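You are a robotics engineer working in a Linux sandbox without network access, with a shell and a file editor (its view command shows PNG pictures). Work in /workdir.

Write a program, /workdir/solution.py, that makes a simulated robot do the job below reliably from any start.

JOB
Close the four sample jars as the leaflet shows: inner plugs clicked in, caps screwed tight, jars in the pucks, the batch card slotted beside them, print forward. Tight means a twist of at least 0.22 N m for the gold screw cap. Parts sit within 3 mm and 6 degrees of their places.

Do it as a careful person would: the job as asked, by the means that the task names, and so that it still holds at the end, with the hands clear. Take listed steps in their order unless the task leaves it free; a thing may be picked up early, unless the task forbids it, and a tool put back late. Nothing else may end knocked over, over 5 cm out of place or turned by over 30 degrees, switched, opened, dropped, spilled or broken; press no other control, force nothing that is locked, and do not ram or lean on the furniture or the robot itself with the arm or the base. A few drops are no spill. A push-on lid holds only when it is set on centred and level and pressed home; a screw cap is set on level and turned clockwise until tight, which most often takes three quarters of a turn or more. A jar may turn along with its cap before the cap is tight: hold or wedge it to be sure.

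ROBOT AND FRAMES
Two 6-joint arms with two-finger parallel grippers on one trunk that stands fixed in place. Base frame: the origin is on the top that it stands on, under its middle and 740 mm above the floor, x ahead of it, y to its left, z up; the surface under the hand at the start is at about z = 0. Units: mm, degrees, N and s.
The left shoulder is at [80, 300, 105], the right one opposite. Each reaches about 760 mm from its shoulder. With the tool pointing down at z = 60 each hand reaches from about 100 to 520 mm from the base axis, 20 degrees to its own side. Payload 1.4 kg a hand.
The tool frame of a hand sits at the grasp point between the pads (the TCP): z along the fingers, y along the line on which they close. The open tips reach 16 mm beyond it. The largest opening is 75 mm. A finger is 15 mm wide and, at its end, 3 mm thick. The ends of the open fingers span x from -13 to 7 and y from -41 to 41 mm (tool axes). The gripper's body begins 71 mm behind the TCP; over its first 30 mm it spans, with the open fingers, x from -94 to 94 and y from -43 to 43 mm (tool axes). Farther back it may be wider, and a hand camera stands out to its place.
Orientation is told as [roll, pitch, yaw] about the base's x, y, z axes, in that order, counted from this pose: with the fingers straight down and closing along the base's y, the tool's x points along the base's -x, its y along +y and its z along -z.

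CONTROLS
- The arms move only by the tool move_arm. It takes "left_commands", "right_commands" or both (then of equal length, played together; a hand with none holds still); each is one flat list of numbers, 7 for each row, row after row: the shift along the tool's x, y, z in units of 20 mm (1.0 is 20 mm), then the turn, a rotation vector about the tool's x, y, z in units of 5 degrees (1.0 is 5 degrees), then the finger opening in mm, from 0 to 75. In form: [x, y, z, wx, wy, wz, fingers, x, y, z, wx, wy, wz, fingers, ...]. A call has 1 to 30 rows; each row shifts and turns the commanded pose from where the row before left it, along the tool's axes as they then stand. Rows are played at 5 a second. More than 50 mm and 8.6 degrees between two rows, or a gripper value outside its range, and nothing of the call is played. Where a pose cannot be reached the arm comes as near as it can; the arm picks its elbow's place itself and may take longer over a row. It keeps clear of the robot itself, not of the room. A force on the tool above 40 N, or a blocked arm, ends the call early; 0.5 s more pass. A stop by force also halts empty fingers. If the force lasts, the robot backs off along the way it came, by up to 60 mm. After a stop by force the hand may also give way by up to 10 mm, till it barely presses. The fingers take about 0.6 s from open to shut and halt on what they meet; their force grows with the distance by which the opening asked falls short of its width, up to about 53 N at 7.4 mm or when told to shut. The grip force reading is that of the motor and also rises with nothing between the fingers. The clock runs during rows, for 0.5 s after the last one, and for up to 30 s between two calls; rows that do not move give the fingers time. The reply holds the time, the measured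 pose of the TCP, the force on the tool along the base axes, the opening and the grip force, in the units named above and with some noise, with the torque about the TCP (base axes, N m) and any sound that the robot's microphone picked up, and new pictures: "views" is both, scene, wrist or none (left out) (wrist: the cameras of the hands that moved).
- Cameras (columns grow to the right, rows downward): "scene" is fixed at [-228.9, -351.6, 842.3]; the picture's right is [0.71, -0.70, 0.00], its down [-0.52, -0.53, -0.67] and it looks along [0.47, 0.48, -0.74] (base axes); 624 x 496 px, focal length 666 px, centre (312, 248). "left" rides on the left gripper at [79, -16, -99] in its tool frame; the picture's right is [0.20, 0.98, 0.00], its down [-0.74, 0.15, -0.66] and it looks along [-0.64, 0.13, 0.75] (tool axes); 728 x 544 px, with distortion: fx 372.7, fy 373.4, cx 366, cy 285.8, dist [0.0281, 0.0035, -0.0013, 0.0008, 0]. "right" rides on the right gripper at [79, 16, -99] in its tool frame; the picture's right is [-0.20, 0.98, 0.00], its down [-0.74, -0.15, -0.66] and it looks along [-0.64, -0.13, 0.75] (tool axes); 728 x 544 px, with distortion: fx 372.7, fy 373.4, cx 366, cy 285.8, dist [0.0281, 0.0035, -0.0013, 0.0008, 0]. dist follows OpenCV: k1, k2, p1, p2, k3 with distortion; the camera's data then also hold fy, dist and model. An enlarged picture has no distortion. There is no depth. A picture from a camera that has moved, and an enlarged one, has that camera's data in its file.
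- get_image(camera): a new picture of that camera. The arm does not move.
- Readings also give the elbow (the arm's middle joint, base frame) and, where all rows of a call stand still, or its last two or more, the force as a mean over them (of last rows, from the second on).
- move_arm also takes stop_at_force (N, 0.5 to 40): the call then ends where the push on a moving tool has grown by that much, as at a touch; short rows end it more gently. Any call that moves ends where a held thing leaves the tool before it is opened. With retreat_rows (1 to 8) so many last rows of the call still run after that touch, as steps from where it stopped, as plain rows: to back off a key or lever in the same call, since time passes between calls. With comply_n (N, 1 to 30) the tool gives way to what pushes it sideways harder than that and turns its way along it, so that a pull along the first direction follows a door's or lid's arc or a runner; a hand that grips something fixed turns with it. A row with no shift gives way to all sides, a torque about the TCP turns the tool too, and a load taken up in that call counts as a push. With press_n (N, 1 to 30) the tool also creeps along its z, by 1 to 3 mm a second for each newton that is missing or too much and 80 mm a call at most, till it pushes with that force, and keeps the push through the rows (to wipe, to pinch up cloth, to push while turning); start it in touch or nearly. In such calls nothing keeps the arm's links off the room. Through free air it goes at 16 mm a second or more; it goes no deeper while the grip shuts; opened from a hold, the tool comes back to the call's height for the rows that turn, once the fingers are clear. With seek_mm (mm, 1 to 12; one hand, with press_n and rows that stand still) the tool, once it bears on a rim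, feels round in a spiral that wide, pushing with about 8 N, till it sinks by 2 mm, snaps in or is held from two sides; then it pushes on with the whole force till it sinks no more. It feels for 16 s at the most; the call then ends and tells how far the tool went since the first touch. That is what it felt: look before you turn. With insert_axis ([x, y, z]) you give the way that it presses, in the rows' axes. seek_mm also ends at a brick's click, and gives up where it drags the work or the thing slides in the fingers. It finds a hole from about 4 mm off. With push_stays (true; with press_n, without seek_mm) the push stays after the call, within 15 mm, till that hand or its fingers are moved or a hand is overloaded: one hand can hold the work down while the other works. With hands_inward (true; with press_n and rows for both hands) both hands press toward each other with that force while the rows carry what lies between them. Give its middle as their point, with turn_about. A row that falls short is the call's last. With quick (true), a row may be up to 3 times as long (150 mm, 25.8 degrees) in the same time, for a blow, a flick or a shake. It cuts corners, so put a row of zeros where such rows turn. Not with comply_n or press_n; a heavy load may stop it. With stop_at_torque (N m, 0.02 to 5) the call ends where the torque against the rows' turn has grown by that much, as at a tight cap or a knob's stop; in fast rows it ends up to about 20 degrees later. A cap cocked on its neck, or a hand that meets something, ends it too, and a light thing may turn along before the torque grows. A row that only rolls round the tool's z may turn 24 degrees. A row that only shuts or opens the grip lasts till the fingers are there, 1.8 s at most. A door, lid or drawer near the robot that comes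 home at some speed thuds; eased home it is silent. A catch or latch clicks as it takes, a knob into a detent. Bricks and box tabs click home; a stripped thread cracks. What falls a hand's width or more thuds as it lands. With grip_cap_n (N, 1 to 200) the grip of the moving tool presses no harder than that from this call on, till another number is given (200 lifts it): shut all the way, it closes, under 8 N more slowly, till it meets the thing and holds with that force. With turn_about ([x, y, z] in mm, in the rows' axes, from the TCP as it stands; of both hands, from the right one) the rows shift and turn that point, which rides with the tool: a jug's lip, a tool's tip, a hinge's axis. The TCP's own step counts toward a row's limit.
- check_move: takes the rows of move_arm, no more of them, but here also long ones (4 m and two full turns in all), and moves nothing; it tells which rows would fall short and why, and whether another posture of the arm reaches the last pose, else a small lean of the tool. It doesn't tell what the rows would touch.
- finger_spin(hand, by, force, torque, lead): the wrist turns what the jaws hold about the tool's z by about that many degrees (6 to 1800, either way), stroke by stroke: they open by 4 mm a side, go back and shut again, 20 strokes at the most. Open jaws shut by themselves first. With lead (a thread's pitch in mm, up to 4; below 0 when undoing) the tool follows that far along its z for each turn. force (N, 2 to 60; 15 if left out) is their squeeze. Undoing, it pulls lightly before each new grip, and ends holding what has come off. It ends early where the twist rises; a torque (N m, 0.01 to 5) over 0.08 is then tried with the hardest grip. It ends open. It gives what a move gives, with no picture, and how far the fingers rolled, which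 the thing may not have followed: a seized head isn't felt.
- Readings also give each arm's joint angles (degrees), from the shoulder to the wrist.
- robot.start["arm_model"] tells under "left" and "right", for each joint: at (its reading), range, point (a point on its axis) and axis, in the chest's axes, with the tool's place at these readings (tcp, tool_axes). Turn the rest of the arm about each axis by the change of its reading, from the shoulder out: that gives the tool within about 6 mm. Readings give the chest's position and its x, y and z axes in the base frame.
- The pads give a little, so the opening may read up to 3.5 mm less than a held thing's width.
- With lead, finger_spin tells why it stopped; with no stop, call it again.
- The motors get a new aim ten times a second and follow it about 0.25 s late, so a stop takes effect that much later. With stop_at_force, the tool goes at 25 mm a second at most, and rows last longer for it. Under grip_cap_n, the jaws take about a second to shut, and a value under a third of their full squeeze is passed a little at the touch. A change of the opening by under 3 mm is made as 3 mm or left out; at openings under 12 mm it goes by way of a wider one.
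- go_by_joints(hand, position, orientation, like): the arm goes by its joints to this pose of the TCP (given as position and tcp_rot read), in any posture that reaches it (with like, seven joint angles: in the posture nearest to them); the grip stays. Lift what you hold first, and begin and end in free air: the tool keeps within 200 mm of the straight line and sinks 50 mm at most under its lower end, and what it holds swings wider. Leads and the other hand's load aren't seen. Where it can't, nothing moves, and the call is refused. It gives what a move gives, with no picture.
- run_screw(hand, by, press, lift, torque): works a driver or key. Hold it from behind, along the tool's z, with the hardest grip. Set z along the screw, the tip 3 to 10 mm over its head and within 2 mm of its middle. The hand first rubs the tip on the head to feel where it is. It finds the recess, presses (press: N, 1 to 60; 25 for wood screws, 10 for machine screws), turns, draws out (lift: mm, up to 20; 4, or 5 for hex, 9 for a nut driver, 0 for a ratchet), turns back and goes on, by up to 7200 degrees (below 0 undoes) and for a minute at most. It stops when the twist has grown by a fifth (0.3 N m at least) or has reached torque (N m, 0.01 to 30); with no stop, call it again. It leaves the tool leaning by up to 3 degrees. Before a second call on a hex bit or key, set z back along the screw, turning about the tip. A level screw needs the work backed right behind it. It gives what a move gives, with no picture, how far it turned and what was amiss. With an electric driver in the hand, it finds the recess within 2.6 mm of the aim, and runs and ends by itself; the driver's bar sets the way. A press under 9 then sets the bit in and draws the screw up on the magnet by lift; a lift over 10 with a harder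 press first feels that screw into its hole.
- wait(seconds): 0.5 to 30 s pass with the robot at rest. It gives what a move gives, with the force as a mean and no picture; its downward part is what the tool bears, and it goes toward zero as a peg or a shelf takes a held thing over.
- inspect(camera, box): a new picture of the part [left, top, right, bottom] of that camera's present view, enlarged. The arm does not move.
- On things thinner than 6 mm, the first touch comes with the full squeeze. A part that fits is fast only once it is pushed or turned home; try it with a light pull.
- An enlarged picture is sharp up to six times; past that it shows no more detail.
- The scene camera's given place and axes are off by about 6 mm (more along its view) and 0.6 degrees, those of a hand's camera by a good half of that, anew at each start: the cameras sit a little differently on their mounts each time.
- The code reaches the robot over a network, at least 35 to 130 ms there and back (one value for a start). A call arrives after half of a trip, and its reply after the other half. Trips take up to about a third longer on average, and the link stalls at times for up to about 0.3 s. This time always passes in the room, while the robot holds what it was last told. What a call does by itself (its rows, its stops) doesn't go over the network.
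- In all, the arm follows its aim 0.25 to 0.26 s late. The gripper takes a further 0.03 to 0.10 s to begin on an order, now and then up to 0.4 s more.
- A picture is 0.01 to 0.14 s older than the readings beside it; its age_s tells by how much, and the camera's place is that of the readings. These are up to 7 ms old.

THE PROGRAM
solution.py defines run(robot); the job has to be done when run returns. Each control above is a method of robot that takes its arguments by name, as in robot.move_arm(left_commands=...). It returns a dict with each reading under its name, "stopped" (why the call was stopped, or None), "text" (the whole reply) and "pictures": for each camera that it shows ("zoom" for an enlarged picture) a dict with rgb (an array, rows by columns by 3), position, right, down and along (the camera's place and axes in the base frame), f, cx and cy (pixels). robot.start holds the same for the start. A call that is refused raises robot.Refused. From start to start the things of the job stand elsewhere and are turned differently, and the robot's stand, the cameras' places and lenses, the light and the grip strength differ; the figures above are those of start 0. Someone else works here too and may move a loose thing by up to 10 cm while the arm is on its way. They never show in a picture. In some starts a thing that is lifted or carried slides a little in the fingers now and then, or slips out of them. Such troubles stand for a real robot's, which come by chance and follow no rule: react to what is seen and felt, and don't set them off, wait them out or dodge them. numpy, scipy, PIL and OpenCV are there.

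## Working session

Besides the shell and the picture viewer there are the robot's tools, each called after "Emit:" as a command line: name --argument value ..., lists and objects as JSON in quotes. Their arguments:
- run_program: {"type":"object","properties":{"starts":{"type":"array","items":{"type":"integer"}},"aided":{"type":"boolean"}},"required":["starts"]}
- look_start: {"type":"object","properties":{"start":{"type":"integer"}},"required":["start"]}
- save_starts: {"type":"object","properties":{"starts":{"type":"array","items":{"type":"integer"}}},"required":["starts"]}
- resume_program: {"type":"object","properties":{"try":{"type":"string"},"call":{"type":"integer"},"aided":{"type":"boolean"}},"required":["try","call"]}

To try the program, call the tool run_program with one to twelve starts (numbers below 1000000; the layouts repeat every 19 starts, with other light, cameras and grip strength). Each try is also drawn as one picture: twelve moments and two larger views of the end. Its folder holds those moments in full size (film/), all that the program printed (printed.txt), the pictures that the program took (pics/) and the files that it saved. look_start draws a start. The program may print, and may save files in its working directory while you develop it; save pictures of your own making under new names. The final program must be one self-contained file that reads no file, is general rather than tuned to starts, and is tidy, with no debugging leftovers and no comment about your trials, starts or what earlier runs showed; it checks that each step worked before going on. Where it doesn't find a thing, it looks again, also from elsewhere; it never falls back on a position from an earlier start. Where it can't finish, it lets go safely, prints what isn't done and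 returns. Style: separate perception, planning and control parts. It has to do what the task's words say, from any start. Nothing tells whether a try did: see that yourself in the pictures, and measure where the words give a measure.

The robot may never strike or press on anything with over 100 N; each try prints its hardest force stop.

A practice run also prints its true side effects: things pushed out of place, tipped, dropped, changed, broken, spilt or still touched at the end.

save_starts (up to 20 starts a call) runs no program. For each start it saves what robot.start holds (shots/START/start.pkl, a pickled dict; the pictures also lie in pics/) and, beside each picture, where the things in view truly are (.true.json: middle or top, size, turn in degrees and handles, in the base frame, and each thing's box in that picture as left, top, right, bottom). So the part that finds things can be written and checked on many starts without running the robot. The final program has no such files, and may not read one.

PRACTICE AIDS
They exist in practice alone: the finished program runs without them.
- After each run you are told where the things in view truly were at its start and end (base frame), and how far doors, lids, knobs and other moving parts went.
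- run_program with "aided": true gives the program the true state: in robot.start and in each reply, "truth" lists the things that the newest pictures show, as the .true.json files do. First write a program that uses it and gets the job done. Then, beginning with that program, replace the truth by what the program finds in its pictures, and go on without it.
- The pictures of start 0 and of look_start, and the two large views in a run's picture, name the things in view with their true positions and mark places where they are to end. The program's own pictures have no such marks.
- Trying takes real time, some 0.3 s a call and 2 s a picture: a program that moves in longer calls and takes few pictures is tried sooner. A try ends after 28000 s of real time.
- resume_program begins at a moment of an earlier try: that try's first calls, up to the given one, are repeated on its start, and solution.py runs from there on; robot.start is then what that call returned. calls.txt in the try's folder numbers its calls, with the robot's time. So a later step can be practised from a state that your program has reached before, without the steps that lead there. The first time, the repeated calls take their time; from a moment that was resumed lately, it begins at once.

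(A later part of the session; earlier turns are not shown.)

```bash
cd /workdir; cat src/90_job.py
```

```text
# =============================================================================
# The job, in the leaflet's order
# =============================================================================

TIGHT = 0.22                # N m
SLANT = 30.0                # degrees by which a push from the upright wedges a jar in its puck


class Job:
    """Jars into the pucks, plugs, caps, card. Each step checks its result and may be tried again."""

    TRIES = 6
    PLUG_FORCES = (34, 38)
    RUNNING_FORCES = (14, 14, 14)
    TIGHTENING_FORCES = (36, 36, 38, 38, 38)

    def __init__(self, robot):
        self.hands = Hands(robot)
        self.scene, self.link = self.hands.scene, self.hands.link
        self.clicked = set()    # the pucks whose plugs were heard to click in
        self.undone = []

    def do(self):
        self.hands.calibrate()
        self.hands.survey()
        pucks = range(len(PUCKS))
        for what, step in (("jar", self.set_jar), ("plug", self.fit_plug), ("cap", self.screw_cap)):
            pucks = [index for index in pucks if self.attempt(f"the {what} of puck {index + 1}", step, index)]
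        self.attempt("the batch card", self.slot_card)

    def attempt(self, what, step, *arguments):
        for _ in range(self.TRIES):
            try:
                step(*arguments)
                return True
            except Trouble as trouble:
                reason = trouble
                print(f"{what}: {reason}")
            with contextlib.suppress(Trouble):
                self.hands.recover()
        self.undone.append(f"{what} ({reason})")
        return False

    def finish(self):
        """Leave the hands empty and clear, and tell what is not done."""
        for arm in self.hands.arms:
            with contextlib.suppress(Trouble):
                if arm.load:
                    self.hands.put_aside(arm)
            with contextlib.suppress(Trouble):
                self.hands.park(arm)
        for what in self.undone:
            print(f"Not done: {what}")

    # ---- checking a place in the rack

    def find_at_seat(self, arm, kind, index):
        """The pose of the part at a place in the rack; if it looks amiss, it is looked at from other sides."""
        views = itertools.chain([self.hands.look(arm)], self.hands.views_of(self.scene.seat(kind, index), 130.0))
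        amiss = []
        for view in views:
            part = self.scene.measure_seated(view, kind, index)
            if part is not None and self.scene.lies_well(part, kind, index):
                return part
            amiss += [] if part is None else [part]
            if len(amiss) == (1 if kind is PLUG else 2):
                break
        if not amiss:
            self.scene.seated.remove((kind, index))
            self.hands.look_for(kind, levelled(self.scene.seat(kind, index), 0.0))
            raise Trouble(f"the {kind.name} is not to be seen at its place")
        return amiss[-1]

    def check_seated(self, arm, kind, index):
        """A part that does not lie well counts as loose again, and is the next to be picked up."""
        part = self.find_at_seat(arm, kind, index)
        if not self.scene.lies_well(part, kind, index):
            self.scene.seated.remove((kind, index))
            self.scene.things.append(Thing(kind, part, 1.0))
            raise Trouble(f"the {kind.name} does not lie well at its place")

    def stand_over(self, kind, index, grips, strokes=(0.0,), least_margin=LEAST_MARGIN):
        """Bring the nearer hand over a part in the rack; returns the arm, its stance and the stroke it has room for."""
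        seat = self.scene.seat(kind, index)
        arm, opening = self.hands.nearest(seat), kind.grip_opening
        for stroke, grip in itertools.product(strokes, grips):
            for stance in stances_at(arm, self.scene, seat, grip, opening, finger_hover(kind), stroke, least_margin):
                arm.opening = opening
                self.hands.travel(arm, leaned_into_reach(arm, stance.tool(45.0))[0])
                return arm, stance, stroke
        raise Trouble(f"no hand gets at the {kind.name}")

    # ---- jars

    def set_jar(self, index):
        seat = self.scene.seat(JAR, index)
        arm = self.hands.nearest(seat)
        if (JAR, index) not in self.scene.seated:
            arm = self.hands.fetch(JAR, seat)
            self.hands.set_down_round(arm, seat)
            self.scene.seated.append((JAR, index))
            self.hands.let_go(arm)
        self.check_seated(arm, JAR, index)

    # ---- plugs

    def fit_plug(self, index):
        if (PLUG, index) not in self.scene.seated:
            seat = self.scene.seat(PLUG, index)
            arm = self.hands.fetch(PLUG, seat)
            self.link.heard()
            self.hands.set_down_round(arm, seat)
            self.scene.seated.append((PLUG, index))
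            self.hands.let_go(arm)
        grips = [fingertip_on(PLUG_HEIGHT * UP, hand_rotation(0.0, lean)) for lean in (12, 19, 26, 33)]
        for _ in range(4):
            arm, stance, _ = self.stand_over(PLUG, index, grips, least_margin=3 * LEAST_MARGIN)
            plug = self.find_at_seat(arm, PLUG, index)
            if self.scene.lies_well(plug, PLUG, index):
                return self.press_plug(arm, stance, index)
            self.straighten_plug(arm, stance, plug)
        raise Trouble("the plug does not lie level in the jar's mouth")

    def fingertip_over(self, arm, stance, point):
        """Shut the fingers and hold their tip just over a point; returns the pose in which it touches."""
        touching = fingertip_on(point, stance.tool()[:3, :3])
        if distance_and_angle(arm.tool, touching)[1] > 10.0:
            self.hands.travel(arm, leaned_into_reach(arm, raised(touching, 40.0))[0])
        arm.set_fingers(0.0, 10.0)
        arm.move(raised(touching, HOVER + 3.0), stride=15.0)
        arm.settle(raised(touching, HOVER + 3.0), within=1.3)
        return touching

    def straighten_plug(self, arm, stance, plug):
        """Press the raised side of a crooked plug down on the jar's rim, and draw the plug into the mouth."""
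        offset = (plug[:3, 3] - stance.part[:3, 3]) * [1, 1, 0]
        raised_side = direction(bearing(offset - 17.0 * plug[:3, 2]))
        point = stance.part[:3, 3] + offset + 15.0 * raised_side + (PLUG.entry + PLUG_HEIGHT) * UP
        flat = self.fingertip_over(arm, stance, point)
        centred = shifted(flat, -offset - 1.5 * raised_side - 3.5 * UP)
        arm.push([flat], -2.0 * UP, stride=3.0, rest=1)
        arm.push([centred], -2.0 * UP - 1.5 * raised_side, stride=1.5, rest=1)
        arm.move(raised(centred, 3 * HOVER), stride=6.0)

    def press_plug(self, arm, stance, index):
        """Press firmly on the plug's middle with the shut fingers, and harder if it does not click in."""
        touching = self.fingertip_over(arm, stance, apply(stance.part, PLUG_HEIGHT * UP))
        arm.move(touching, stride=4.0, rest=1)
        for force in self.PLUG_FORCES:
            try:
                arm.push([touching], -force * UP, stride=5.0, rest=1)
            finally:
                if self.link.heard("snap", "click"):
                    self.clicked.add(index)
            if index in self.clicked:
                break
        arm.move(touching, raised(touching, 2 * HOVER), stride=12.0)
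        if index not in self.clicked:
            raise Trouble("the plug did not click in")

    # ---- caps

    def screw_cap(self, index):
        if (CAP, index) not in self.scene.seated:
            seat = self.scene.seat(CAP, index)
            arm = self.hands.fetch(CAP, seat)
            stance = self.hands.set_down_round(arm, seat)
            self.scene.seated.append((CAP, index))
            self.turn_cap(arm, stance, CAP.first_turn, -7.0 * UP)
            self.hands.let_go(arm)
        self.tighten_cap(index)

    def turn_cap(self, arm, stance, stroke, force):
        """One clockwise stroke under a push."""
        arm.push([stance.tool()], force, stride=8.0)
        arm.push([stance.tool(0.0, angle) for angle in np.linspace(0.0, stroke, math.ceil(stroke / 6.0))[1:]], force)
        arm.move(stance.tool(0.0, stroke), stride=12.0)

    def feel_twist(self, arm, stance, angles, force, enough=math.inf):
        """Turn clockwise step by step under a push; returns the mean twist felt over the last steps."""
        twists, last = [], angles[0]
        arm.push([stance.tool(0.0, last)], force, stride=8.0)
        for angle in angles[1:]:
            arm.push([stance.tool(0.0, (last + angle) / 2), stance.tool(0.0, angle)], force)
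            twists.append(arm.twist_about(stance.part[:3, 3]))
            last = angle
            if len(twists) > 5 and np.mean(twists[-5:]) > enough:
                break
        arm.move(stance.tool(0.0, last), stride=12.0)
        return np.mean(twists[-5:])

    def regrip(self, arm, stance):
        """Take the open fingers back to the beginning of a stroke, and shut them on the cap."""
        arm.set_fingers(CAP.grip_opening)
        turned = wrapped(bearing(stance.tool()[:3, 1]) - bearing(arm.tool[:3, 1]))
        arm.move(*(stance.tool(0.0, angle) for angle in np.linspace(turned, 0.0, 2 + int(abs(turned) / 7.5))[1:]))
        arm.settle(stance.tool(), within=1.3)
        self.hands.shut_on(arm, CAP, 200.0)

    def tighten_cap(self, index):
        """Screw the cap down, stroke by stroke; a slanting push holds the jar against the wall of its puck."""
        grips = [grip_in_part(CAP, lean) for lean in (30, 24)]
        arm, stance, stroke = self.stand_over(CAP, index, grips, (104.0, 80.0, 56.0))
        self.check_seated(arm, CAP, index)
        outward = direction(bearing(stance.part[:3, 3] - arm.foot))
        slanting = math.sin(math.radians(SLANT)) * outward - math.cos(math.radians(SLANT)) * UP
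        angles, hover = np.arange(0.0, stroke + 1.0, 8.0), finger_hover(CAP)
        self.hands.travel(arm, stance.tool(hover))
        arm.settle(stance.tool(hover), within=1.8)
        self.hands.lower_round(arm, [stance.tool()])
        friction, twist = self.feel_twist(arm, stance, angles[:8], 0.0 * UP), 0.0
        self.link.heard()
        for force in self.RUNNING_FORCES:
            self.regrip(arm, stance)
            self.turn_cap(arm, stance, stroke, force * slanting)
        for force in self.TIGHTENING_FORCES:
            if twist < TIGHT + 0.07:
                self.regrip(arm, stance)
                felt = self.feel_twist(arm, stance, angles, force * slanting, friction + TIGHT + 0.07)
                twist = max(twist, felt - friction)
        arm.set_fingers(CAP.grip_opening)
        self.hands.rise(arm, 45.0)
        self.check_seated(arm, CAP, index)
        if self.link.heard("crack"):
            self.undone.append(f"the thread of cap {index + 1}, which cracked")
        elif twist < TIGHT + 0.02:
            raise Trouble(f"the cap took a twist of only {twist:.2f} N m")
        print(f"cap {index + 1} is tight at {twist:.2f} N m")

    # ---- the card

    def slot_card(self):
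        slot = self.scene.seat(CARD, 0)
        arm = self.hands.nearest(slot)
        if (CARD, 0) not in self.scene.seated:
            arm = self.hands.fetch(CARD, slot)
            self.hands.insert_card(arm, slot)
            self.scene.seated.append((CARD, 0))
            self.hands.let_go(arm)
        arm.opening = WIDEST
        self.hands.travel(arm, viewpoint(arm, slot[:3, 3] + 40.0 * UP, 110.0, least_lean=15.0))
        self.check_seated(arm, CARD, 0)


def run(robot):
    job = Job(robot)
    try:
        job.do()
    except Trouble as trouble:
        job.undone.append(f"the job ({trouble})")
    job.finish()
```

```bash
cd /workdir; cat src/80_hands.py
```

```text
# =============================================================================
# Control: looking for things, picking them up and setting them down
# =============================================================================

class Hands:
    """The two arms, of which one works while the other is parked."""

    LOOK_HEIGHT = 75.0      # over a grip, for a first look at what is to be gripped

    def __init__(self, robot):
        self.link = Link(robot)
        self.arms = [Arm(self.link, side) for side in ("left", "right")]
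        self.scene = Scene()
        self.tried = []         # transfers that were begun, so that a second try is made differently
        self.vain_searches = []

    def nearest(self, place):
        return min(self.arms, key=lambda arm: gap(place[:3, 3], arm.foot))

    def holding(self, kind):
        return next((arm for arm in self.arms if arm.load and arm.load.kind is kind), None)

    # ---- free moves

    def park(self, arm):
        if not arm.parked:
            arm.move(*route(arm, self.scene, lookout_pose(arm, RESTING)))
            arm.parked = True

    def make_way_for(self, arm):
        for other in self.arms:
            if other is not arm:
                self.park(other)

    def can_go(self, arm, goal, *then):
        """Whether the robot lets the hand travel to a goal, and on through some poses."""
        self.make_way_for(arm)
        return arm.could_follow(route(arm, self.scene, goal) + list(then))

    def travel(self, arm, tool):
        self.make_way_for(arm)
        arm.parked = False
        arm.move(*route(arm, self.scene, tool), rest=1)
        if distance_and_angle(arm.tool, tool)[0] > 6.0:
            arm.settle(tool, within=3.0)

    def rise(self, arm, height, axis=None):
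        """Straight up; where reach needs it the hand leans, about an axis if one is given."""
        heights = np.linspace(0.0, height, 4)[1:]
        arm.move(*(leaned_into_reach(arm, raised(arm.tool, z), axis)[0] for z in heights), stride=16.0, rest=1)

    # ---- looking

    def look(self, arm):
        """A picture by which the arm's calibration has been corrected, where it shows the rack."""
        view = arm.look()
        self.scene.locate(view)
        return view

    def views_of(self, place, standoff, leans=(0.0,)):
        """Pictures of a place from one side after another, taken by the nearer hand."""
        arm = self.nearest(place)
        for lean, further in itertools.product(leans, (0.0, 55.0, -55.0)):
            tool = viewpoint(arm, place[:3, 3], standoff, further, lean)
            if tool is not None and self.can_go(arm, eased(arm, tool)):
                arm.opening = WIDEST
                self.travel(arm, eased(arm, tool))
                yield self.look(arm)

    def calibrate(self):
        """Each hand finds its own fingers and then the rack."""
        for arm in self.arms:
            fingers_found = arm.find_fingers(View(self.link.robot.start["pictures"][arm.side]))
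            for tool in rack_viewpoints(arm, self.scene):
                self.travel(arm, tool)
                fingers_found = fingers_found or arm.find_fingers(arm.look())
                if fingers_found and self.scene.acquire(arm.look()):
                    break
            else:
                raise Trouble(f"the {arm.side} hand's camera did not find the {'rack' if fingers_found else 'fingers'}")

    def views_of_table(self):
        """Pictures of the whole table, from one place after another."""
        for aside, arm, lookout in itertools.product((0.0, 17.0), self.arms, LOOKOUTS):
            tool = lookout_pose(arm, lookout, aside)
            if self.can_go(arm, tool):
                arm.opening = WIDEST
                self.travel(arm, tool)
                yield self.look(arm)

    def survey(self):
        """Look over the table until all parts have been seen."""
        for view in self.views_of_table():
            self.scene.take_in(view)
            if all(self.scene.unaccounted(kind) <= 0 for kind in KINDS):
                return

    def search(self, kind, views):
        """Go through pictures until no part of a kind is missing; one that lies oddly is looked at closely."""
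        for view in views:
            for thing in distinct(self.scene.strangers(view, kind))[:self.scene.unaccounted(kind) + 1]:
                if not thing.stands:
                    thing = self.scene.likeliest(list(self.views_of(thing.pose, 120.0, (6.0, 34.0))), thing)
                if thing is not None:
                    self.scene.add(thing)
                if self.scene.unaccounted(kind) <= 0:
                    return

    def look_for(self, kind, place, *first_views):
        """Search round a place for a part that is missing."""
        if self.scene.unaccounted(kind) > 0:
            self.search(kind, itertools.chain(first_views, self.views_of(place, 170.0, (0.0, 24.0))))

    def find(self, kind):
        """Search the whole table for missing parts, and make sure that a loose one is known."""
        patience = 1 if self.scene.of_kind(kind) else 3
        if self.scene.unaccounted(kind) > 0 and self.vain_searches.count(kind) < patience:
            self.search(kind, self.views_of_table())
            self.vain_searches += [kind] * (self.scene.unaccounted(kind) > 0)
        if not self.scene.of_kind(kind):
            raise Trouble(f"no loose {kind.name} is to be seen")

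    def sight(self, arm, thing, may_be_hidden=False):
        """Measure a thing under the hand; if it has been moved, look for it and raise Trouble."""
        view = self.look(arm)
        if not self.scene.confirm(view, thing, may_be_hidden):
            self.scene.take_away(thing)
            self.look_for(thing.kind, thing.pose, view)
            raise Trouble(f"a {thing.kind.name} was no longer where it had been seen")

    # ---- picking up

    def can_pick(self, transfer):
        """Whether the robot lets the hand get to a grip, and a little past it."""
        arm, stance = transfer.arm, transfer.stance
        over, down = eased(arm, stance.tool(self.LOOK_HEIGHT)), leaned_into_reach(arm, stance.tool())[0]
        return self.can_go(arm, over, down, shifted(down, -3.0 * direction(bearing(down[:3, 3] - arm.foot))))

    def lower_round(self, arm, tools, exactly=False):
        """Lower the open fingers round something, and check that they got down."""
        arm.move(*tools, stride=8.0)
        if arm.tool[2, 3] < tools[-1][2, 3] + 8.0:
            arm.settle(tools[-1], shaking=exactly)
        self.check_got_down(arm, tools[-1])

    @staticmethod
    def check_got_down(arm, tool):
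        if arm.tool[2, 3] > tool[2, 3] + 3.5:
            raise Trouble("the fingers met something on their way down")

    def shut_on(self, arm, kind, force, narrower=4.5):
        """Shut the fingers, and check that they stop at the width of a kind of part."""
        arm.set_fingers(0.0, force)
        width = arm.width
        if not max(kind.grip_width / 4, kind.grip_width - narrower) < width < kind.grip_width + 1.5:
            arm.set_fingers(kind.grip_opening)
            raise Trouble(f"the fingers shut to {width:.1f} mm, which is no {kind.name}")

    def take(self, arm, thing, part):
        self.shut_on(arm, thing.kind, thing.kind.grip_force, 4.5 if thing.stands else 13.0)
        arm.load = Load(thing.kind, inverse(arm.tool) @ part, thing.pose)
        self.scene.take_away(thing)

    def pick_round(self, transfer):
        arm, thing, stance = transfer.arm, transfer.thing, transfer.stance
        hover, arm.opening = finger_hover(thing.kind), thing.kind.grip_opening
        self.travel(arm, eased(arm, stance.tool(self.LOOK_HEIGHT)))
        self.sight(arm, thing)
        stance.part[:3, 3] = thing.position
        arm.move(stance.tool(hover + 10.0), stance.tool(hover), stride=20.0)
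        self.sight(arm, thing, may_be_hidden=True)
        stance.part[:3, 3] = thing.position
        arm.settle(stance.tool(hover), within=1.8)
        self.lower_round(arm, [stance.tool()], exactly=thing.kind is PLUG)
        self.take(arm, thing, stance.part)
        arm.move(stance.tool(hover), stride=10.0)

    def pick_fallen(self, transfer):
        arm, thing, stance = transfer.arm, transfer.thing, transfer.stance
        arm.opening = thing.kind.grip_opening
        hover = apply(thing.pose, rim_points(thing.kind))[:, 2].max() - stance.part[2, 3] - thing.kind.tips_at + HOVER
        self.travel(arm, stance.tool(hover + 10.0))
        view, was_at = self.look(arm), thing.middle
        if fit := self.scene.measure_fallen(view, thing):
            thing.pose = view.pose @ fit.in_camera
            stance.part[:3, 3] += thing.middle - was_at
        arm.move(stance.tool(hover), stride=20.0)
        arm.settle(stance.tool(hover))
        try:
            arm.move(stance.tool(-1.0), stride=6.0, rest=1)
            self.check_got_down(arm, stance.tool(2.0))
            self.take(arm, thing, thing.pose)
        except Trouble:
            self.scene.things.remove(thing)
            arm.lost = thing.kind
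            raise
        arm.move(stance.tool(hover), stride=8.0)

    def pick_card(self, transfer):
        arm, card, stance = transfer.arm, transfer.thing, transfer.stance
        arm.opening = CARD.grip_opening
        self.travel(arm, eased(arm, stance.tool(self.LOOK_HEIGHT)))
        self.sight(arm, card)
        stance.part = card.pose
        self.travel(arm, *card_path(arm, stance, [CARD_HOVER]))
        self.sight(arm, card)
        stance.part = card.pose
        arm.settle(*card_path(arm, stance, [CARD_HOVER]), within=1.8)
        self.lower_round(arm, card_path(arm, stance, [40.0, 25.0, 12.0, 0.0]))
        self.take(arm, card, card.pose)
        arm.load.in_tool = between_pads(arm.load.in_tool)
        arm.move(*card_path(arm, stance, [6.0, 12.0, 20.0, 32.0]), stride=5.0)

    # ---- carrying and setting down

    def watch_load(self, arm):
        """Measure how the held part sits in the fingers, and the arm against the rack."""
        load, view = arm.load, arm.look()
        fit = view.measure_held(load.kind.full_outline, load.in_tool, load.kind.slides_by)
        if fit.good(0.5, 25):
            load.in_tool = view.in_tool(fit)
        self.scene.locate(view, [Thing(load.kind, view.tool @ load.in_tool, 1.0)])

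    def hold_over(self, arm, place, height):
        """Bring the held part over a place, looking until the aim holds; returns the stance there."""
        def aim():
            stance = Stance(0.0, place, inverse(arm.load.in_tool))
            return card_path(arm, stance, [height], True)[0] if arm.load.kind is CARD else stance.tool(height)
        self.travel(arm, leaned_into_reach(arm, raised(aim(), 12.0))[0])
        self.watch_load(arm)
        for _ in range(4):
            aimed = arm.calibration.reading_for(aim())
            arm.move(aim(), stride=15.0, rest=1)
            self.watch_load(arm)
            if max(distance_and_angle(aimed, arm.calibration.reading_for(aim()))) < 1.5:
                break
        return Stance(0.0, place, inverse(arm.load.in_tool))

    def lower_into(self, arm, place, over, *way_in):
        """Lower the held part from just over a place; tells whether it got there."""
        kind = arm.load.kind
        arm.move(over, stride=10.0)
        arm.settle(over)
        arm.move(*way_in, stride=4.0, rest=1)
        if kind is not PLUG and arm.stands_proud_of(place):
            self.wiggle_down(arm, place, way_in[-1])
        return not arm.stands_proud_of(place) and gap(arm.held[:3, 3], place[:3, 3]) < kind.play

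    def wiggle_down(self, arm, place, tool):
        """Bear down on what has caught on a rim, and push it a little way to one side after another."""
        across, along = place[:3, 0], place[:3, 1]
        for side, force in itertools.product((-across, across, -along, along), (1.2, 2.2, 3.2)):
            if arm.stands_proud_of(place) and (arm.held[:3, 3] - place[:3, 3]) @ side < 2.5:
                arm.push([raised(tool, arm.tool[2, 3] - tool[2, 3] - 2.0)], force * side - 3.0 * UP, stride=6.0)
        arm.move(tool, stride=4.0, rest=1)

    def set_down_round(self, arm, place):
        """Set the held round part down at a place, still gripping it; returns the stance there."""
        kind, grip = arm.load.kind, inverse(arm.load.in_tool)
        in_rack = self.scene.on_rack(place[:3, 3])
        entry, lowest, stroke = (kind.entry, kind.lowered_to, kind.first_turn) if in_rack else (4.0, -2.0, 0.0)
        stances = stances_at(arm, self.scene, place, grip, kind.grip_opening, entry + HOVER, stroke, least_margin=1.0)
        stance = next((each for each in stances if self.can_go(arm, each.tool(entry + HOVER), each.tool())), None)
        if stance is None:
            raise Trouble(f"the {arm.side} hand cannot set the {kind.name} down as it holds it")
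        for _ in range(3):
            stance = self.hold_over(arm, stance.part, entry + HOVER)
            if self.lower_into(arm, place, stance.tool(entry + 3.5), stance.tool(lowest)):
                return stance
            arm.move(stance.tool(entry + HOVER), stride=10.0)
        raise Trouble(f"the {kind.name} did not go down into its place")

    def insert_card(self, arm, slot):
        for _ in range(3):
            stance = self.hold_over(arm, slot, CARD.entry + HOVER)
            if self.lower_into(arm, slot, *card_path(arm, stance, [CARD.entry + 3.5, 10.0, 5.0, CARD.lowered_to], True)):
                return
            arm.move(raised(arm.tool, CARD.entry + HOVER + slot[2, 3] - arm.held[2, 3]), stride=6.0)
        raise Trouble("the card did not go into the slot")

    def let_go(self, arm):
        """Ease the grip, open the fingers and lift them clear of what they held."""
        kind, arm.load = arm.load.kind, None
        arm.set_fingers(arm.width + 3.5)
        arm.set_fingers(16.0 if kind is CARD else kind.grip_opening)
        self.rise(arm, max(45.0, finger_hover(kind) + 10.0), np.cross(arm.tool[:3, 1], UP) if kind is CARD else None)

    def put_on_table(self, arm, spot):
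        stance = self.set_down_round(arm, spot)
        self.scene.things.append(Thing(arm.load.kind, stance.part, 0.5))
        self.let_go(arm)

    def put_aside(self, arm):
        """Free a hand: the card goes back into its stand, another part onto the bare table, turned toward upright."""
        kind = arm.load.kind
        if kind is CARD:
            stand = arm.load.origin
            self.insert_card(arm, stand)
            self.scene.things.append(Thing(CARD, stand, 0.5))
            self.let_go(arm)
            return
        for stance in stances_for_putting_down(arm, self.scene):
            over = leaned_into_reach(arm, stance.tool(45.0))[0]
            if self.can_go(arm, over, stance.tool()):
                self.travel(arm, over)
                arm.move(stance.tool(2 * HOVER), stride=10.0, rest=1)
                if arm.tool[2, 3] < stance.tool(2 * HOVER)[2, 3] + 6.0:
                    arm.settle(stance.tool(2 * HOVER), within=1.8)
                    arm.move(stance.tool(-1.0), stride=4.0, rest=1)
                self.let_go(arm)
                self.look_for(kind, stance.part)
                return
        raise Trouble(f"there is no room to put the {kind.name} down")

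    def fetch(self, kind, place):
        """Pick up a thing of a kind with a hand that can take it to a place; returns that arm."""
        for _ in range(6):
            if self.holding(kind):
                return self.holding(kind)
            self.find(kind)
            transfers = (card_transfers if kind is CARD else round_transfers)(self.arms, self.scene, kind, place)
            untried = (each for each in transfers if not any(map(each.is_like, self.tried)))
            transfer = next(filter(self.can_pick, untried), None)
            if transfer is None:
                self.scene.things, self.tried = [thing for thing in self.scene.things if thing.kind is not kind], []
                raise Trouble(f"no hand gets at a {kind.name}")
            self.tried.append(transfer)
            if transfer.place is None:
                self.pick_fallen(transfer)
                self.put_aside(transfer.arm)
            else:
                (self.pick_card if kind is CARD else self.pick_round)(transfer)
                if transfer.place is not place:
                    self.put_on_table(transfer.arm, transfer.place)
        raise Trouble(f"no hand gets a {kind.name} to its place")

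    # ---- after trouble

    def recover(self):
        """Put down what a hand still holds, lift the hands clear, and look for what they have lost."""
        for arm in self.arms:
            if arm.load and arm.load.kind is not CARD:
                self.put_aside(arm)
            elif not arm.load and not arm.parked:
                arm.set_fingers(max(arm.opening, min(WIDEST, arm.width + 12.0)))
                self.rise(arm, max(10.0, TRAVEL_HEIGHT - arm.tool[2, 3]))
            if arm.lost:
                kind, arm.lost = arm.lost, None
                self.look_for(kind, levelled(arm.tool, 0.0))
```

```bash
cd /workdir; cat src/50_scene.py; cat src/70_arm.py
```

```text
# ------------------------------------------------------------ what is where

# What a fit cannot tell of a thing's pose. A loose thing may stand anywhere, but stands upright.
RACK_ERROR = (0.15, 0.15, 0.25, 0.1, 0.1, 0.05)
STANDING_ERROR = (1e3, 1e3, 0.6, 0.8, 0.8, 1e3)
CARD_ERROR = (1e3, 1e3, 0.8, 2.0, 1e3, 1e3)


def cylinders_around(kind, part):
    """Upright cylinders (x, y, radius, top) that hold a part."""
    if kind is CARD:
        return [(*apply(part, [0, y, 0])[:2], 5.0, part[2, 3] + CARD_HEIGHT) for y in range(-27, 28, 6)]
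    points = apply(part, rim_points(kind))
    middle = points[:, :2].mean(0)
    return [(*middle, np.linalg.norm(points[:, :2] - middle, axis=1).max(), points[:, 2].max())]


def cylinders_under(kind, part):
    """The same for what a part is laid out on: the card's stand, a plug's pedestal and its corner of the board."""
    if kind is CARD:
        return [(*apply(part, [0, y, 0])[:2], 25.0, STAND_HEIGHT) for y in (-24, 0, 24)]
    if part[2, 3] == PEDESTAL_HEIGHT:
        return [(*part[:2, 3], 19.0, PEDESTAL_HEIGHT), (*part[:2, 3], 47.0, BOARD_HEIGHT)]
    return []


class Scene:
    """The rack, what has been put into it, and the loose things around it."""

    def __init__(self):
        self.rack = None
        self.things = []
        self.seated = []        # (kind, index of its place in the rack)
        self.emptied = []       # cylinders around the stands that parts were taken from

    def of_kind(self, kind):
        return [thing for thing in self.things if thing.kind is kind]

    def unaccounted(self, kind):
        return kind.count - len(self.of_kind(kind)) - sum(each is kind for each, _ in self.seated)

    def seat(self, kind, index):
        """Where a part belongs; the card's print then faces the rack's front."""
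        return self.rack @ pose((SLOT if kind is CARD else PUCKS[index]) + kind.seat * UP)

    def on_rack(self, point, border=0.0):
        x, y, _ = apply(inverse(self.rack), point)
        return abs(x) < RACK_HALF_WIDTH + border and RACK_ENDS[0] - border < y < RACK_ENDS[1] + border

    def obstacles(self, but=None):
        """Upright cylinders (x, y, radius, top) around everything, except what stands at one place."""
        groups = [(thing.position, cylinders_around(thing.kind, thing.pose) + cylinders_under(thing.kind, thing.pose))
                  for thing in self.things]
        groups += [(self.seat(*each)[:3, 3], cylinders_around(each[0], raised(self.seat(*each), 2.0))) for each in self.seated]
        groups += [(cylinder[:2], [cylinder]) for cylinder in self.emptied]
        if self.rack is not None:
            groups += [(centre, [(*centre[:2], 44.0, PUCK_TOP)]) for centre in apply(self.rack, PUCKS)]
            block = apply(self.rack, [SLOT + [0, y, 0] for y in range(-28, 29, 14)])
            groups.append((block[2], [(x, y, 10.0, SLOT_TOP) for x, y, _ in block]))
        kept = [cylinder for centre, group in groups if but is None or gap(centre, but) > 20.0 for cylinder in group]
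        return np.array(kept).reshape(-1, 4)

    # ---- the rack as the landmark of both hands

    def acquire(self, view):
        """Search the whole picture for the rack; its first sighting fixes the world's frame."""
        fit = find_rack(view)
        if fit and self.rack is None:
            seen = view.pose @ fit.in_camera
            upright = turn_vector(levelled(seen, 0.0)[:3, :3] @ seen[:3, :3].T)
            self.rack = levelled(turned_about(seen, view.tool[:3, 3], upright), 0.0)
        if fit:
            view.trust(fit, self.rack, RACK_ERROR)
        return fit is not None

    def locate(self, view, in_the_way=()):
        """Correct an arm's calibration by the part of the rack that its camera sees."""
        cylinders = [(*PUCKS[index][:2], CAP_RADIUS + 1, PUCK_FLOOR + 1, kind.seat + kind.height + 2)
                     for kind, index in self.seated if kind is not CARD]
        for thing in [*self.things, *in_the_way]:
            part = inverse(self.rack) @ thing.pose
            cylinders += [(x, y, radius + 2, part[2, 3] - 2, top + 2) for x, y, radius, top in cylinders_around(thing.kind, part)]
        middle = apply(inverse(self.rack), view.tool[:3, 3])
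        focus = min(PUCKS + [SLOT], key=lambda place: gap(place, middle)) + PUCK_TOP * UP
        fit = view.measure(lambda eye: rack_outline(eye, cylinders), self.rack, (0.5, 0.5, 0.5, 0.2, 0.2, 0.2), focus)
        if fit.good(0.6, 70) or fit.good(0.7, 35):
            view.trust(fit, self.rack, RACK_ERROR, focus)

    # ---- loose things

    def take_in(self, view):
        """Note the standing things that a picture shows."""
        seen = [thing for kind in KINDS for thing in find_standing_parts(view, kind)]
        self.things = distinct(self.things + [thing for thing in seen if not self.on_rack(thing.position)])

    def strangers(self, view, kind):
        """Every reading of a picture as a part of a kind, except those in line with something known."""
        seen = [thing for thing in find_standing_parts(view, kind) if kind is CARD or not self.on_rack(thing.position)]
        seen += [] if kind is CARD else find_fallen_parts(view, kind)
        known = self.things + [Thing(kind, self.seat(*each), 1.0) for each in self.seated if each[0] is kind]
        middles, eye = np.reshape([thing.middle for thing in known], (-1, 3)), view.pose[:3, 3]
        return [thing for thing in seen if (distances_to_segment(middles, eye, 2 * thing.middle - eye) > 26.0).all()]

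    def likeliest(self, views, first):
        """Of all readings of what lies about a first one, that which the pictures bear out best; None if they do not."""
        kind, readings = first.kind, [first]
        for view in views:
            near = [thing for thing in self.strangers(view, kind) if gap(thing.middle, first.middle) < 45.0]
            readings += distinct(near, in_one_pose)[:3]
        best, most = None, 36.0
        for reading in distinct(readings, in_one_pose):
            fits = [(view, fit) for view in views if (fit := self.measure_fallen(view, reading))]
            evidence = sum(fit.count - 0.65 * fit.shown for _, fit in fits)
            if evidence > most:
                view, fit = max(fits, key=lambda each: each[1].count)
                best, most = Thing(kind, as_standing(kind, view.pose @ fit.in_camera), reading.quality), evidence
        return best

    def add(self, thing):
        """Note a part that has turned up; it may have fallen into a place where it belongs."""
        for index in range(thing.kind.count):
            if (thing.kind, index) not in self.seated and self.lies_well(thing.pose, thing.kind, index):
                self.seated.append((thing.kind, index))
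                return
        self.things.append(thing)

    @staticmethod
    def measure_fallen(view, thing):
        """The fit of a part that lies anyhow, if the picture shows it well."""
        fit = view.measure(thing.kind.full_outline, thing.pose, (2, 2, 2, 2, 2, 0.01))
        return fit if bears_out(view, thing.kind, fit, table_colour(view)) else None

    def confirm(self, view, thing, may_be_hidden=False):
        """Measure a standing thing from close by; tells whether it is still about where it was."""
        kind, height = thing.kind, thing.position[2]
        in_front = [(*apply(inverse(thing.pose), [x, y, 0.0])[:2], radius, -height, top - height)
                    for x, y, radius, top in self.obstacles(but=thing.position) if top > height + kind.height + 10.0]
        slack = (3, 3, 0.3, 0.2, 1.5, 4) if kind is CARD else (3, 3, 0.3, 0.2, 0.2, 0.01)
        fit = view.measure(lambda eye: kind.outline(eye).clear_of(eye, in_front), thing.pose, slack)
        if not fit.good(kind.least_support - 0.1, 30) or abs((view.pose @ fit.in_camera)[2, 3] - height) > 6.0:
            return may_be_hidden and fit.shown < 50
        view.trust(fit, levelled(view.pose @ fit.in_camera, height), CARD_ERROR if kind is CARD else STANDING_ERROR)
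        thing.pose = levelled(view.pose @ fit.in_camera, height)
        return True

    def measure_seated(self, view, kind, index):
        """The pose of the part that lies at or about a place in the rack, or None if none shows there."""
        yaw = 2.0 if kind is CARD else 0.01
        snug, loose = (view.measure(kind.outline, self.seat(kind, index), (*[shift] * 3, tilt, tilt, yaw))
                       for shift, tilt in ((0.8, 1.0), (3.0, 6.0)))
        fit = loose if loose.count > 1.08 * snug.count else snug
        return view.pose @ fit.in_camera if fit.good(kind.least_support - 0.1, 30) else None

    def lies_well(self, part, kind, index):
        """Whether a measured part is level and down at its place, as far as a picture can tell."""
        seat, (aside, above, tilt) = self.seat(kind, index), kind.seen_within
        return gap(part[:3, 3], seat[:3, 3]) < aside and part[2, 3] < seat[2, 3] + above and tilt_of(part) < tilt

    def take_away(self, thing):
        self.things.remove(thing)
        self.emptied += cylinders_under(thing.kind, thing.pose)


# =============================================================================
# Control: one arm
# =============================================================================

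class Trouble(Exception):
    """A step did not work out; the message says what was seen or felt."""


class Link:
    """The robot's controls, and the newest readings that came back from them."""

    def __init__(self, robot):
        self.robot, self.latest = robot, robot.start
        self.sounds = []

    def call(self, control, **arguments):
        try:
            reply = getattr(self.robot, control)(**arguments)
        except self.robot.Refused as refusal:
            raise Trouble(f"{control} was refused: {refusal}") from refusal
        if "left_position" in reply:
            self.latest = reply
        self.sounds += [line for line in reply["text"].splitlines() if line.startswith("heard")]
        return reply

    def heard(self, *sounds):
        """Whether one of these sounds was heard since this was last asked."""
        lines, self.sounds = self.sounds, []
        return any(sound in line for sound in sounds for line in lines)


def rows_through(start, waypoints, opening, stride, swing):
    """Rows of move_arm that lead from one pose through others, in straight lines."""
    rows = []
    for target in waypoints:
        twist = twist_between(start, target)
        count = max(1, math.ceil(np.linalg.norm(twist[:3]) / stride), math.ceil(np.linalg.norm(twist[3:]) / swing))
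        for k in range(count):
            shift = turn(twist[3:] * k / count).T @ twist[:3] / count
            rows.append([*(shift / 20.0), *(twist[3:] / count / 5.0), opening])
        start = target
    return rows


@dataclass
class Load:
    """What a hand holds, its pose in the tool's frame, and where it was taken from."""
    kind: Kind
    in_tool: np.ndarray
    origin: np.ndarray


class Arm:
    """Moves one hand to true poses, and takes its camera's pictures."""

    MOST_ROWS = 30
    MOST_NUDGE = 14.0
    STIFFNESS = np.array([80.0, 80.0, 80.0, 10.0, 10.0, 10.0])      # N m per radian

    def __init__(self, link, side):
        self.link, self.side = link, side
        self.kinematics = Kinematics(link.latest, side)
        self.calibration = Calibration(self.kinematics)
        self.foot = self.kinematics.base
        self.aim = self.reading
        self.opening = WIDEST
        self.load = None
        self.lost = None        # the kind of part that has just slipped out
        self.parked = False
        self.tool_in_camera = inverse(View(link.latest["pictures"][side]).told_pose) @ self.reading

    # ---- readings

    def value(self, name):
        return self.link.latest[f"{self.side}_{name}"]

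    @property
    def reading(self):
        angles = Rotation.from_euler("xyz", self.value("tcp_rot"), degrees=True)
        return pose(self.value("position"), angles.as_matrix() @ FINGERS_DOWN)

    @property
    def tool(self):
        return self.calibration.true_pose(self.reading)

    @property
    def width(self):
        return self.value("width")

    @property
    def held(self):
        """The pose of the part in the fingers."""
        return self.tool @ self.load.in_tool

    def stands_proud_of(self, place):
        """Whether the part in the fingers is not yet down at a place."""
        return self.held[2, 3] > place[2, 3] + self.load.kind.proud

    def twist_about(self, point):
        """The torque that resists a clockwise turn about the upright through a point (N m)."""
        lever = (self.tool[:3, 3] - point) / 1000.0
        return (self.value("ft_torque") + np.cross(lever, self.value("force")))[2]

    # ---- what the arm can do

    def margin(self, tool):
        """Degrees that the joints keep from their limits with the hand at a true pose."""
        return self.calibration.posture_for(tool)[1]

    def could_follow(self, tools):
        """Ask the robot whether the hand can pass through these poses without meeting the robot itself."""
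        tools = tools[::-math.ceil(len(tools) / 20)][:0:-1] + tools[-3:]
        rows = rows_through(self.aim, [self.calibration.reading_for(tool) for tool in tools], self.opening, 1e3, 180.0)
        return "fall short" not in self._send("check_move", rows)["text"]

    def loaded(self, reading, force, torque=(0, 0, 0)):
        """The command under which the soft joints, held at a reading, exert a force and torque."""
        angles = self.kinematics.solve(reading)[0]
        tool, points, axes = self.kinematics.chain(angles)
        moments = ((np.cross(tool[:3, 3] - points, force) / 1000.0 + torque) * axes).sum(1)
        return self.kinematics.chain(angles + np.degrees(moments / self.STIFFNESS))[0]

    # ---- moves

    def _send(self, control, rows, **options):
        return self.link.call(control, **{f"{self.side}_commands": [float(n) for row in rows for n in row]}, **options)

    def _play(self, waypoints, stride=40.0, rest=0, **options):
        """Command the readings to pass through these poses; raises Trouble if they do not get through."""
        rows = rows_through(self.aim, waypoints, self.opening, stride, 8.0) + [[0] * 6 + [self.opening]] * rest
        for first in range(0, len(rows), self.MOST_ROWS):
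            reply = self._send("move_arm", rows[first:first + self.MOST_ROWS], **options)
            self.calibration.moved_to(self.reading)
            stopped = reply["stopped"] or ("could not reach a pose" if "as far as the arm can" in reply["text"] else "")
            if self.load and ("left the tool" in stopped or self.width < self.load.kind.grip_width / 4):
                self.lost, self.load = self.load.kind, None
                stopped = f"lost the {self.lost.name}"
            if stopped:
                self.aim = self.reading
                raise Trouble(f"the {self.side} arm {stopped}")
        self.aim = waypoints[-1] if waypoints else self.aim

    def move(self, *tools, **options):
        """Straight lines through true poses."""
        self._play([self.calibration.reading_for(tool) for tool in tools], **options)

    def push(self, tools, force, **options):
        """Pass through true poses while exerting a force."""
        self._play([self.loaded(self.calibration.reading_for(tool), force) for tool in tools], **options)

    def settle(self, tool, within=0.9, shaking=False):
        """In free air, nudge the aim until friction leaves the hand at a true pose, and go on from there.

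        A move of the fingers shakes the joints loose; with `shaking`, that is allowed for.
        """
        target, first_aim = self.calibration.reading_for(tool), self.aim
        for change in (-4.0, 4.0) * 3:
            if shaking:
                self.set_fingers(self.opening + change)
            if max(distance_and_angle(self.reading, target)) < within:
                break
            nudged = self.aim @ twist_pose(0.55 * twist_between(self.reading, target))
            if distance_and_angle(first_aim, nudged)[0] > self.MOST_NUDGE:
                self._play([first_aim])
                self.aim = self.reading
                raise Trouble(f"something is in the way of the {self.side} hand")
            self._play([nudged])
        self.aim = target

    def set_fingers(self, opening, force=None):
        self.opening = opening
        self._play([], rest=2, **({"grip_cap_n": force} if force else {}))

    # ---- the hand's camera

    def look(self):
        picture = self.link.call("get_image", camera=self.side)["pictures"][self.side]
        return HandView(picture, self.calibration, self.reading, self.tool_in_camera, self.width)

    def find_fingers(self, view):
        """Learn from a picture of the open fingers how the camera sits on the hand."""
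        outline = fingers_outline(self.width)
        fitter = EdgeFitter(view, lambda eye: outline)
        firsts = [fitter.search(self.tool_in_camera, (span, span, span), span / 10) for span in (5.0, 10.0, 20.0)]
        fits = [fitter.refine(self.tool_in_camera, spread(5, 5, 5, 0.3, 0.3, 0.3), first) for first in firsts]
        fit = max(fits, key=lambda each: each.count)
        if fit.good(0.6, 60):
            self.tool_in_camera = fit.in_camera
        return fit.good(0.6, 60)
```

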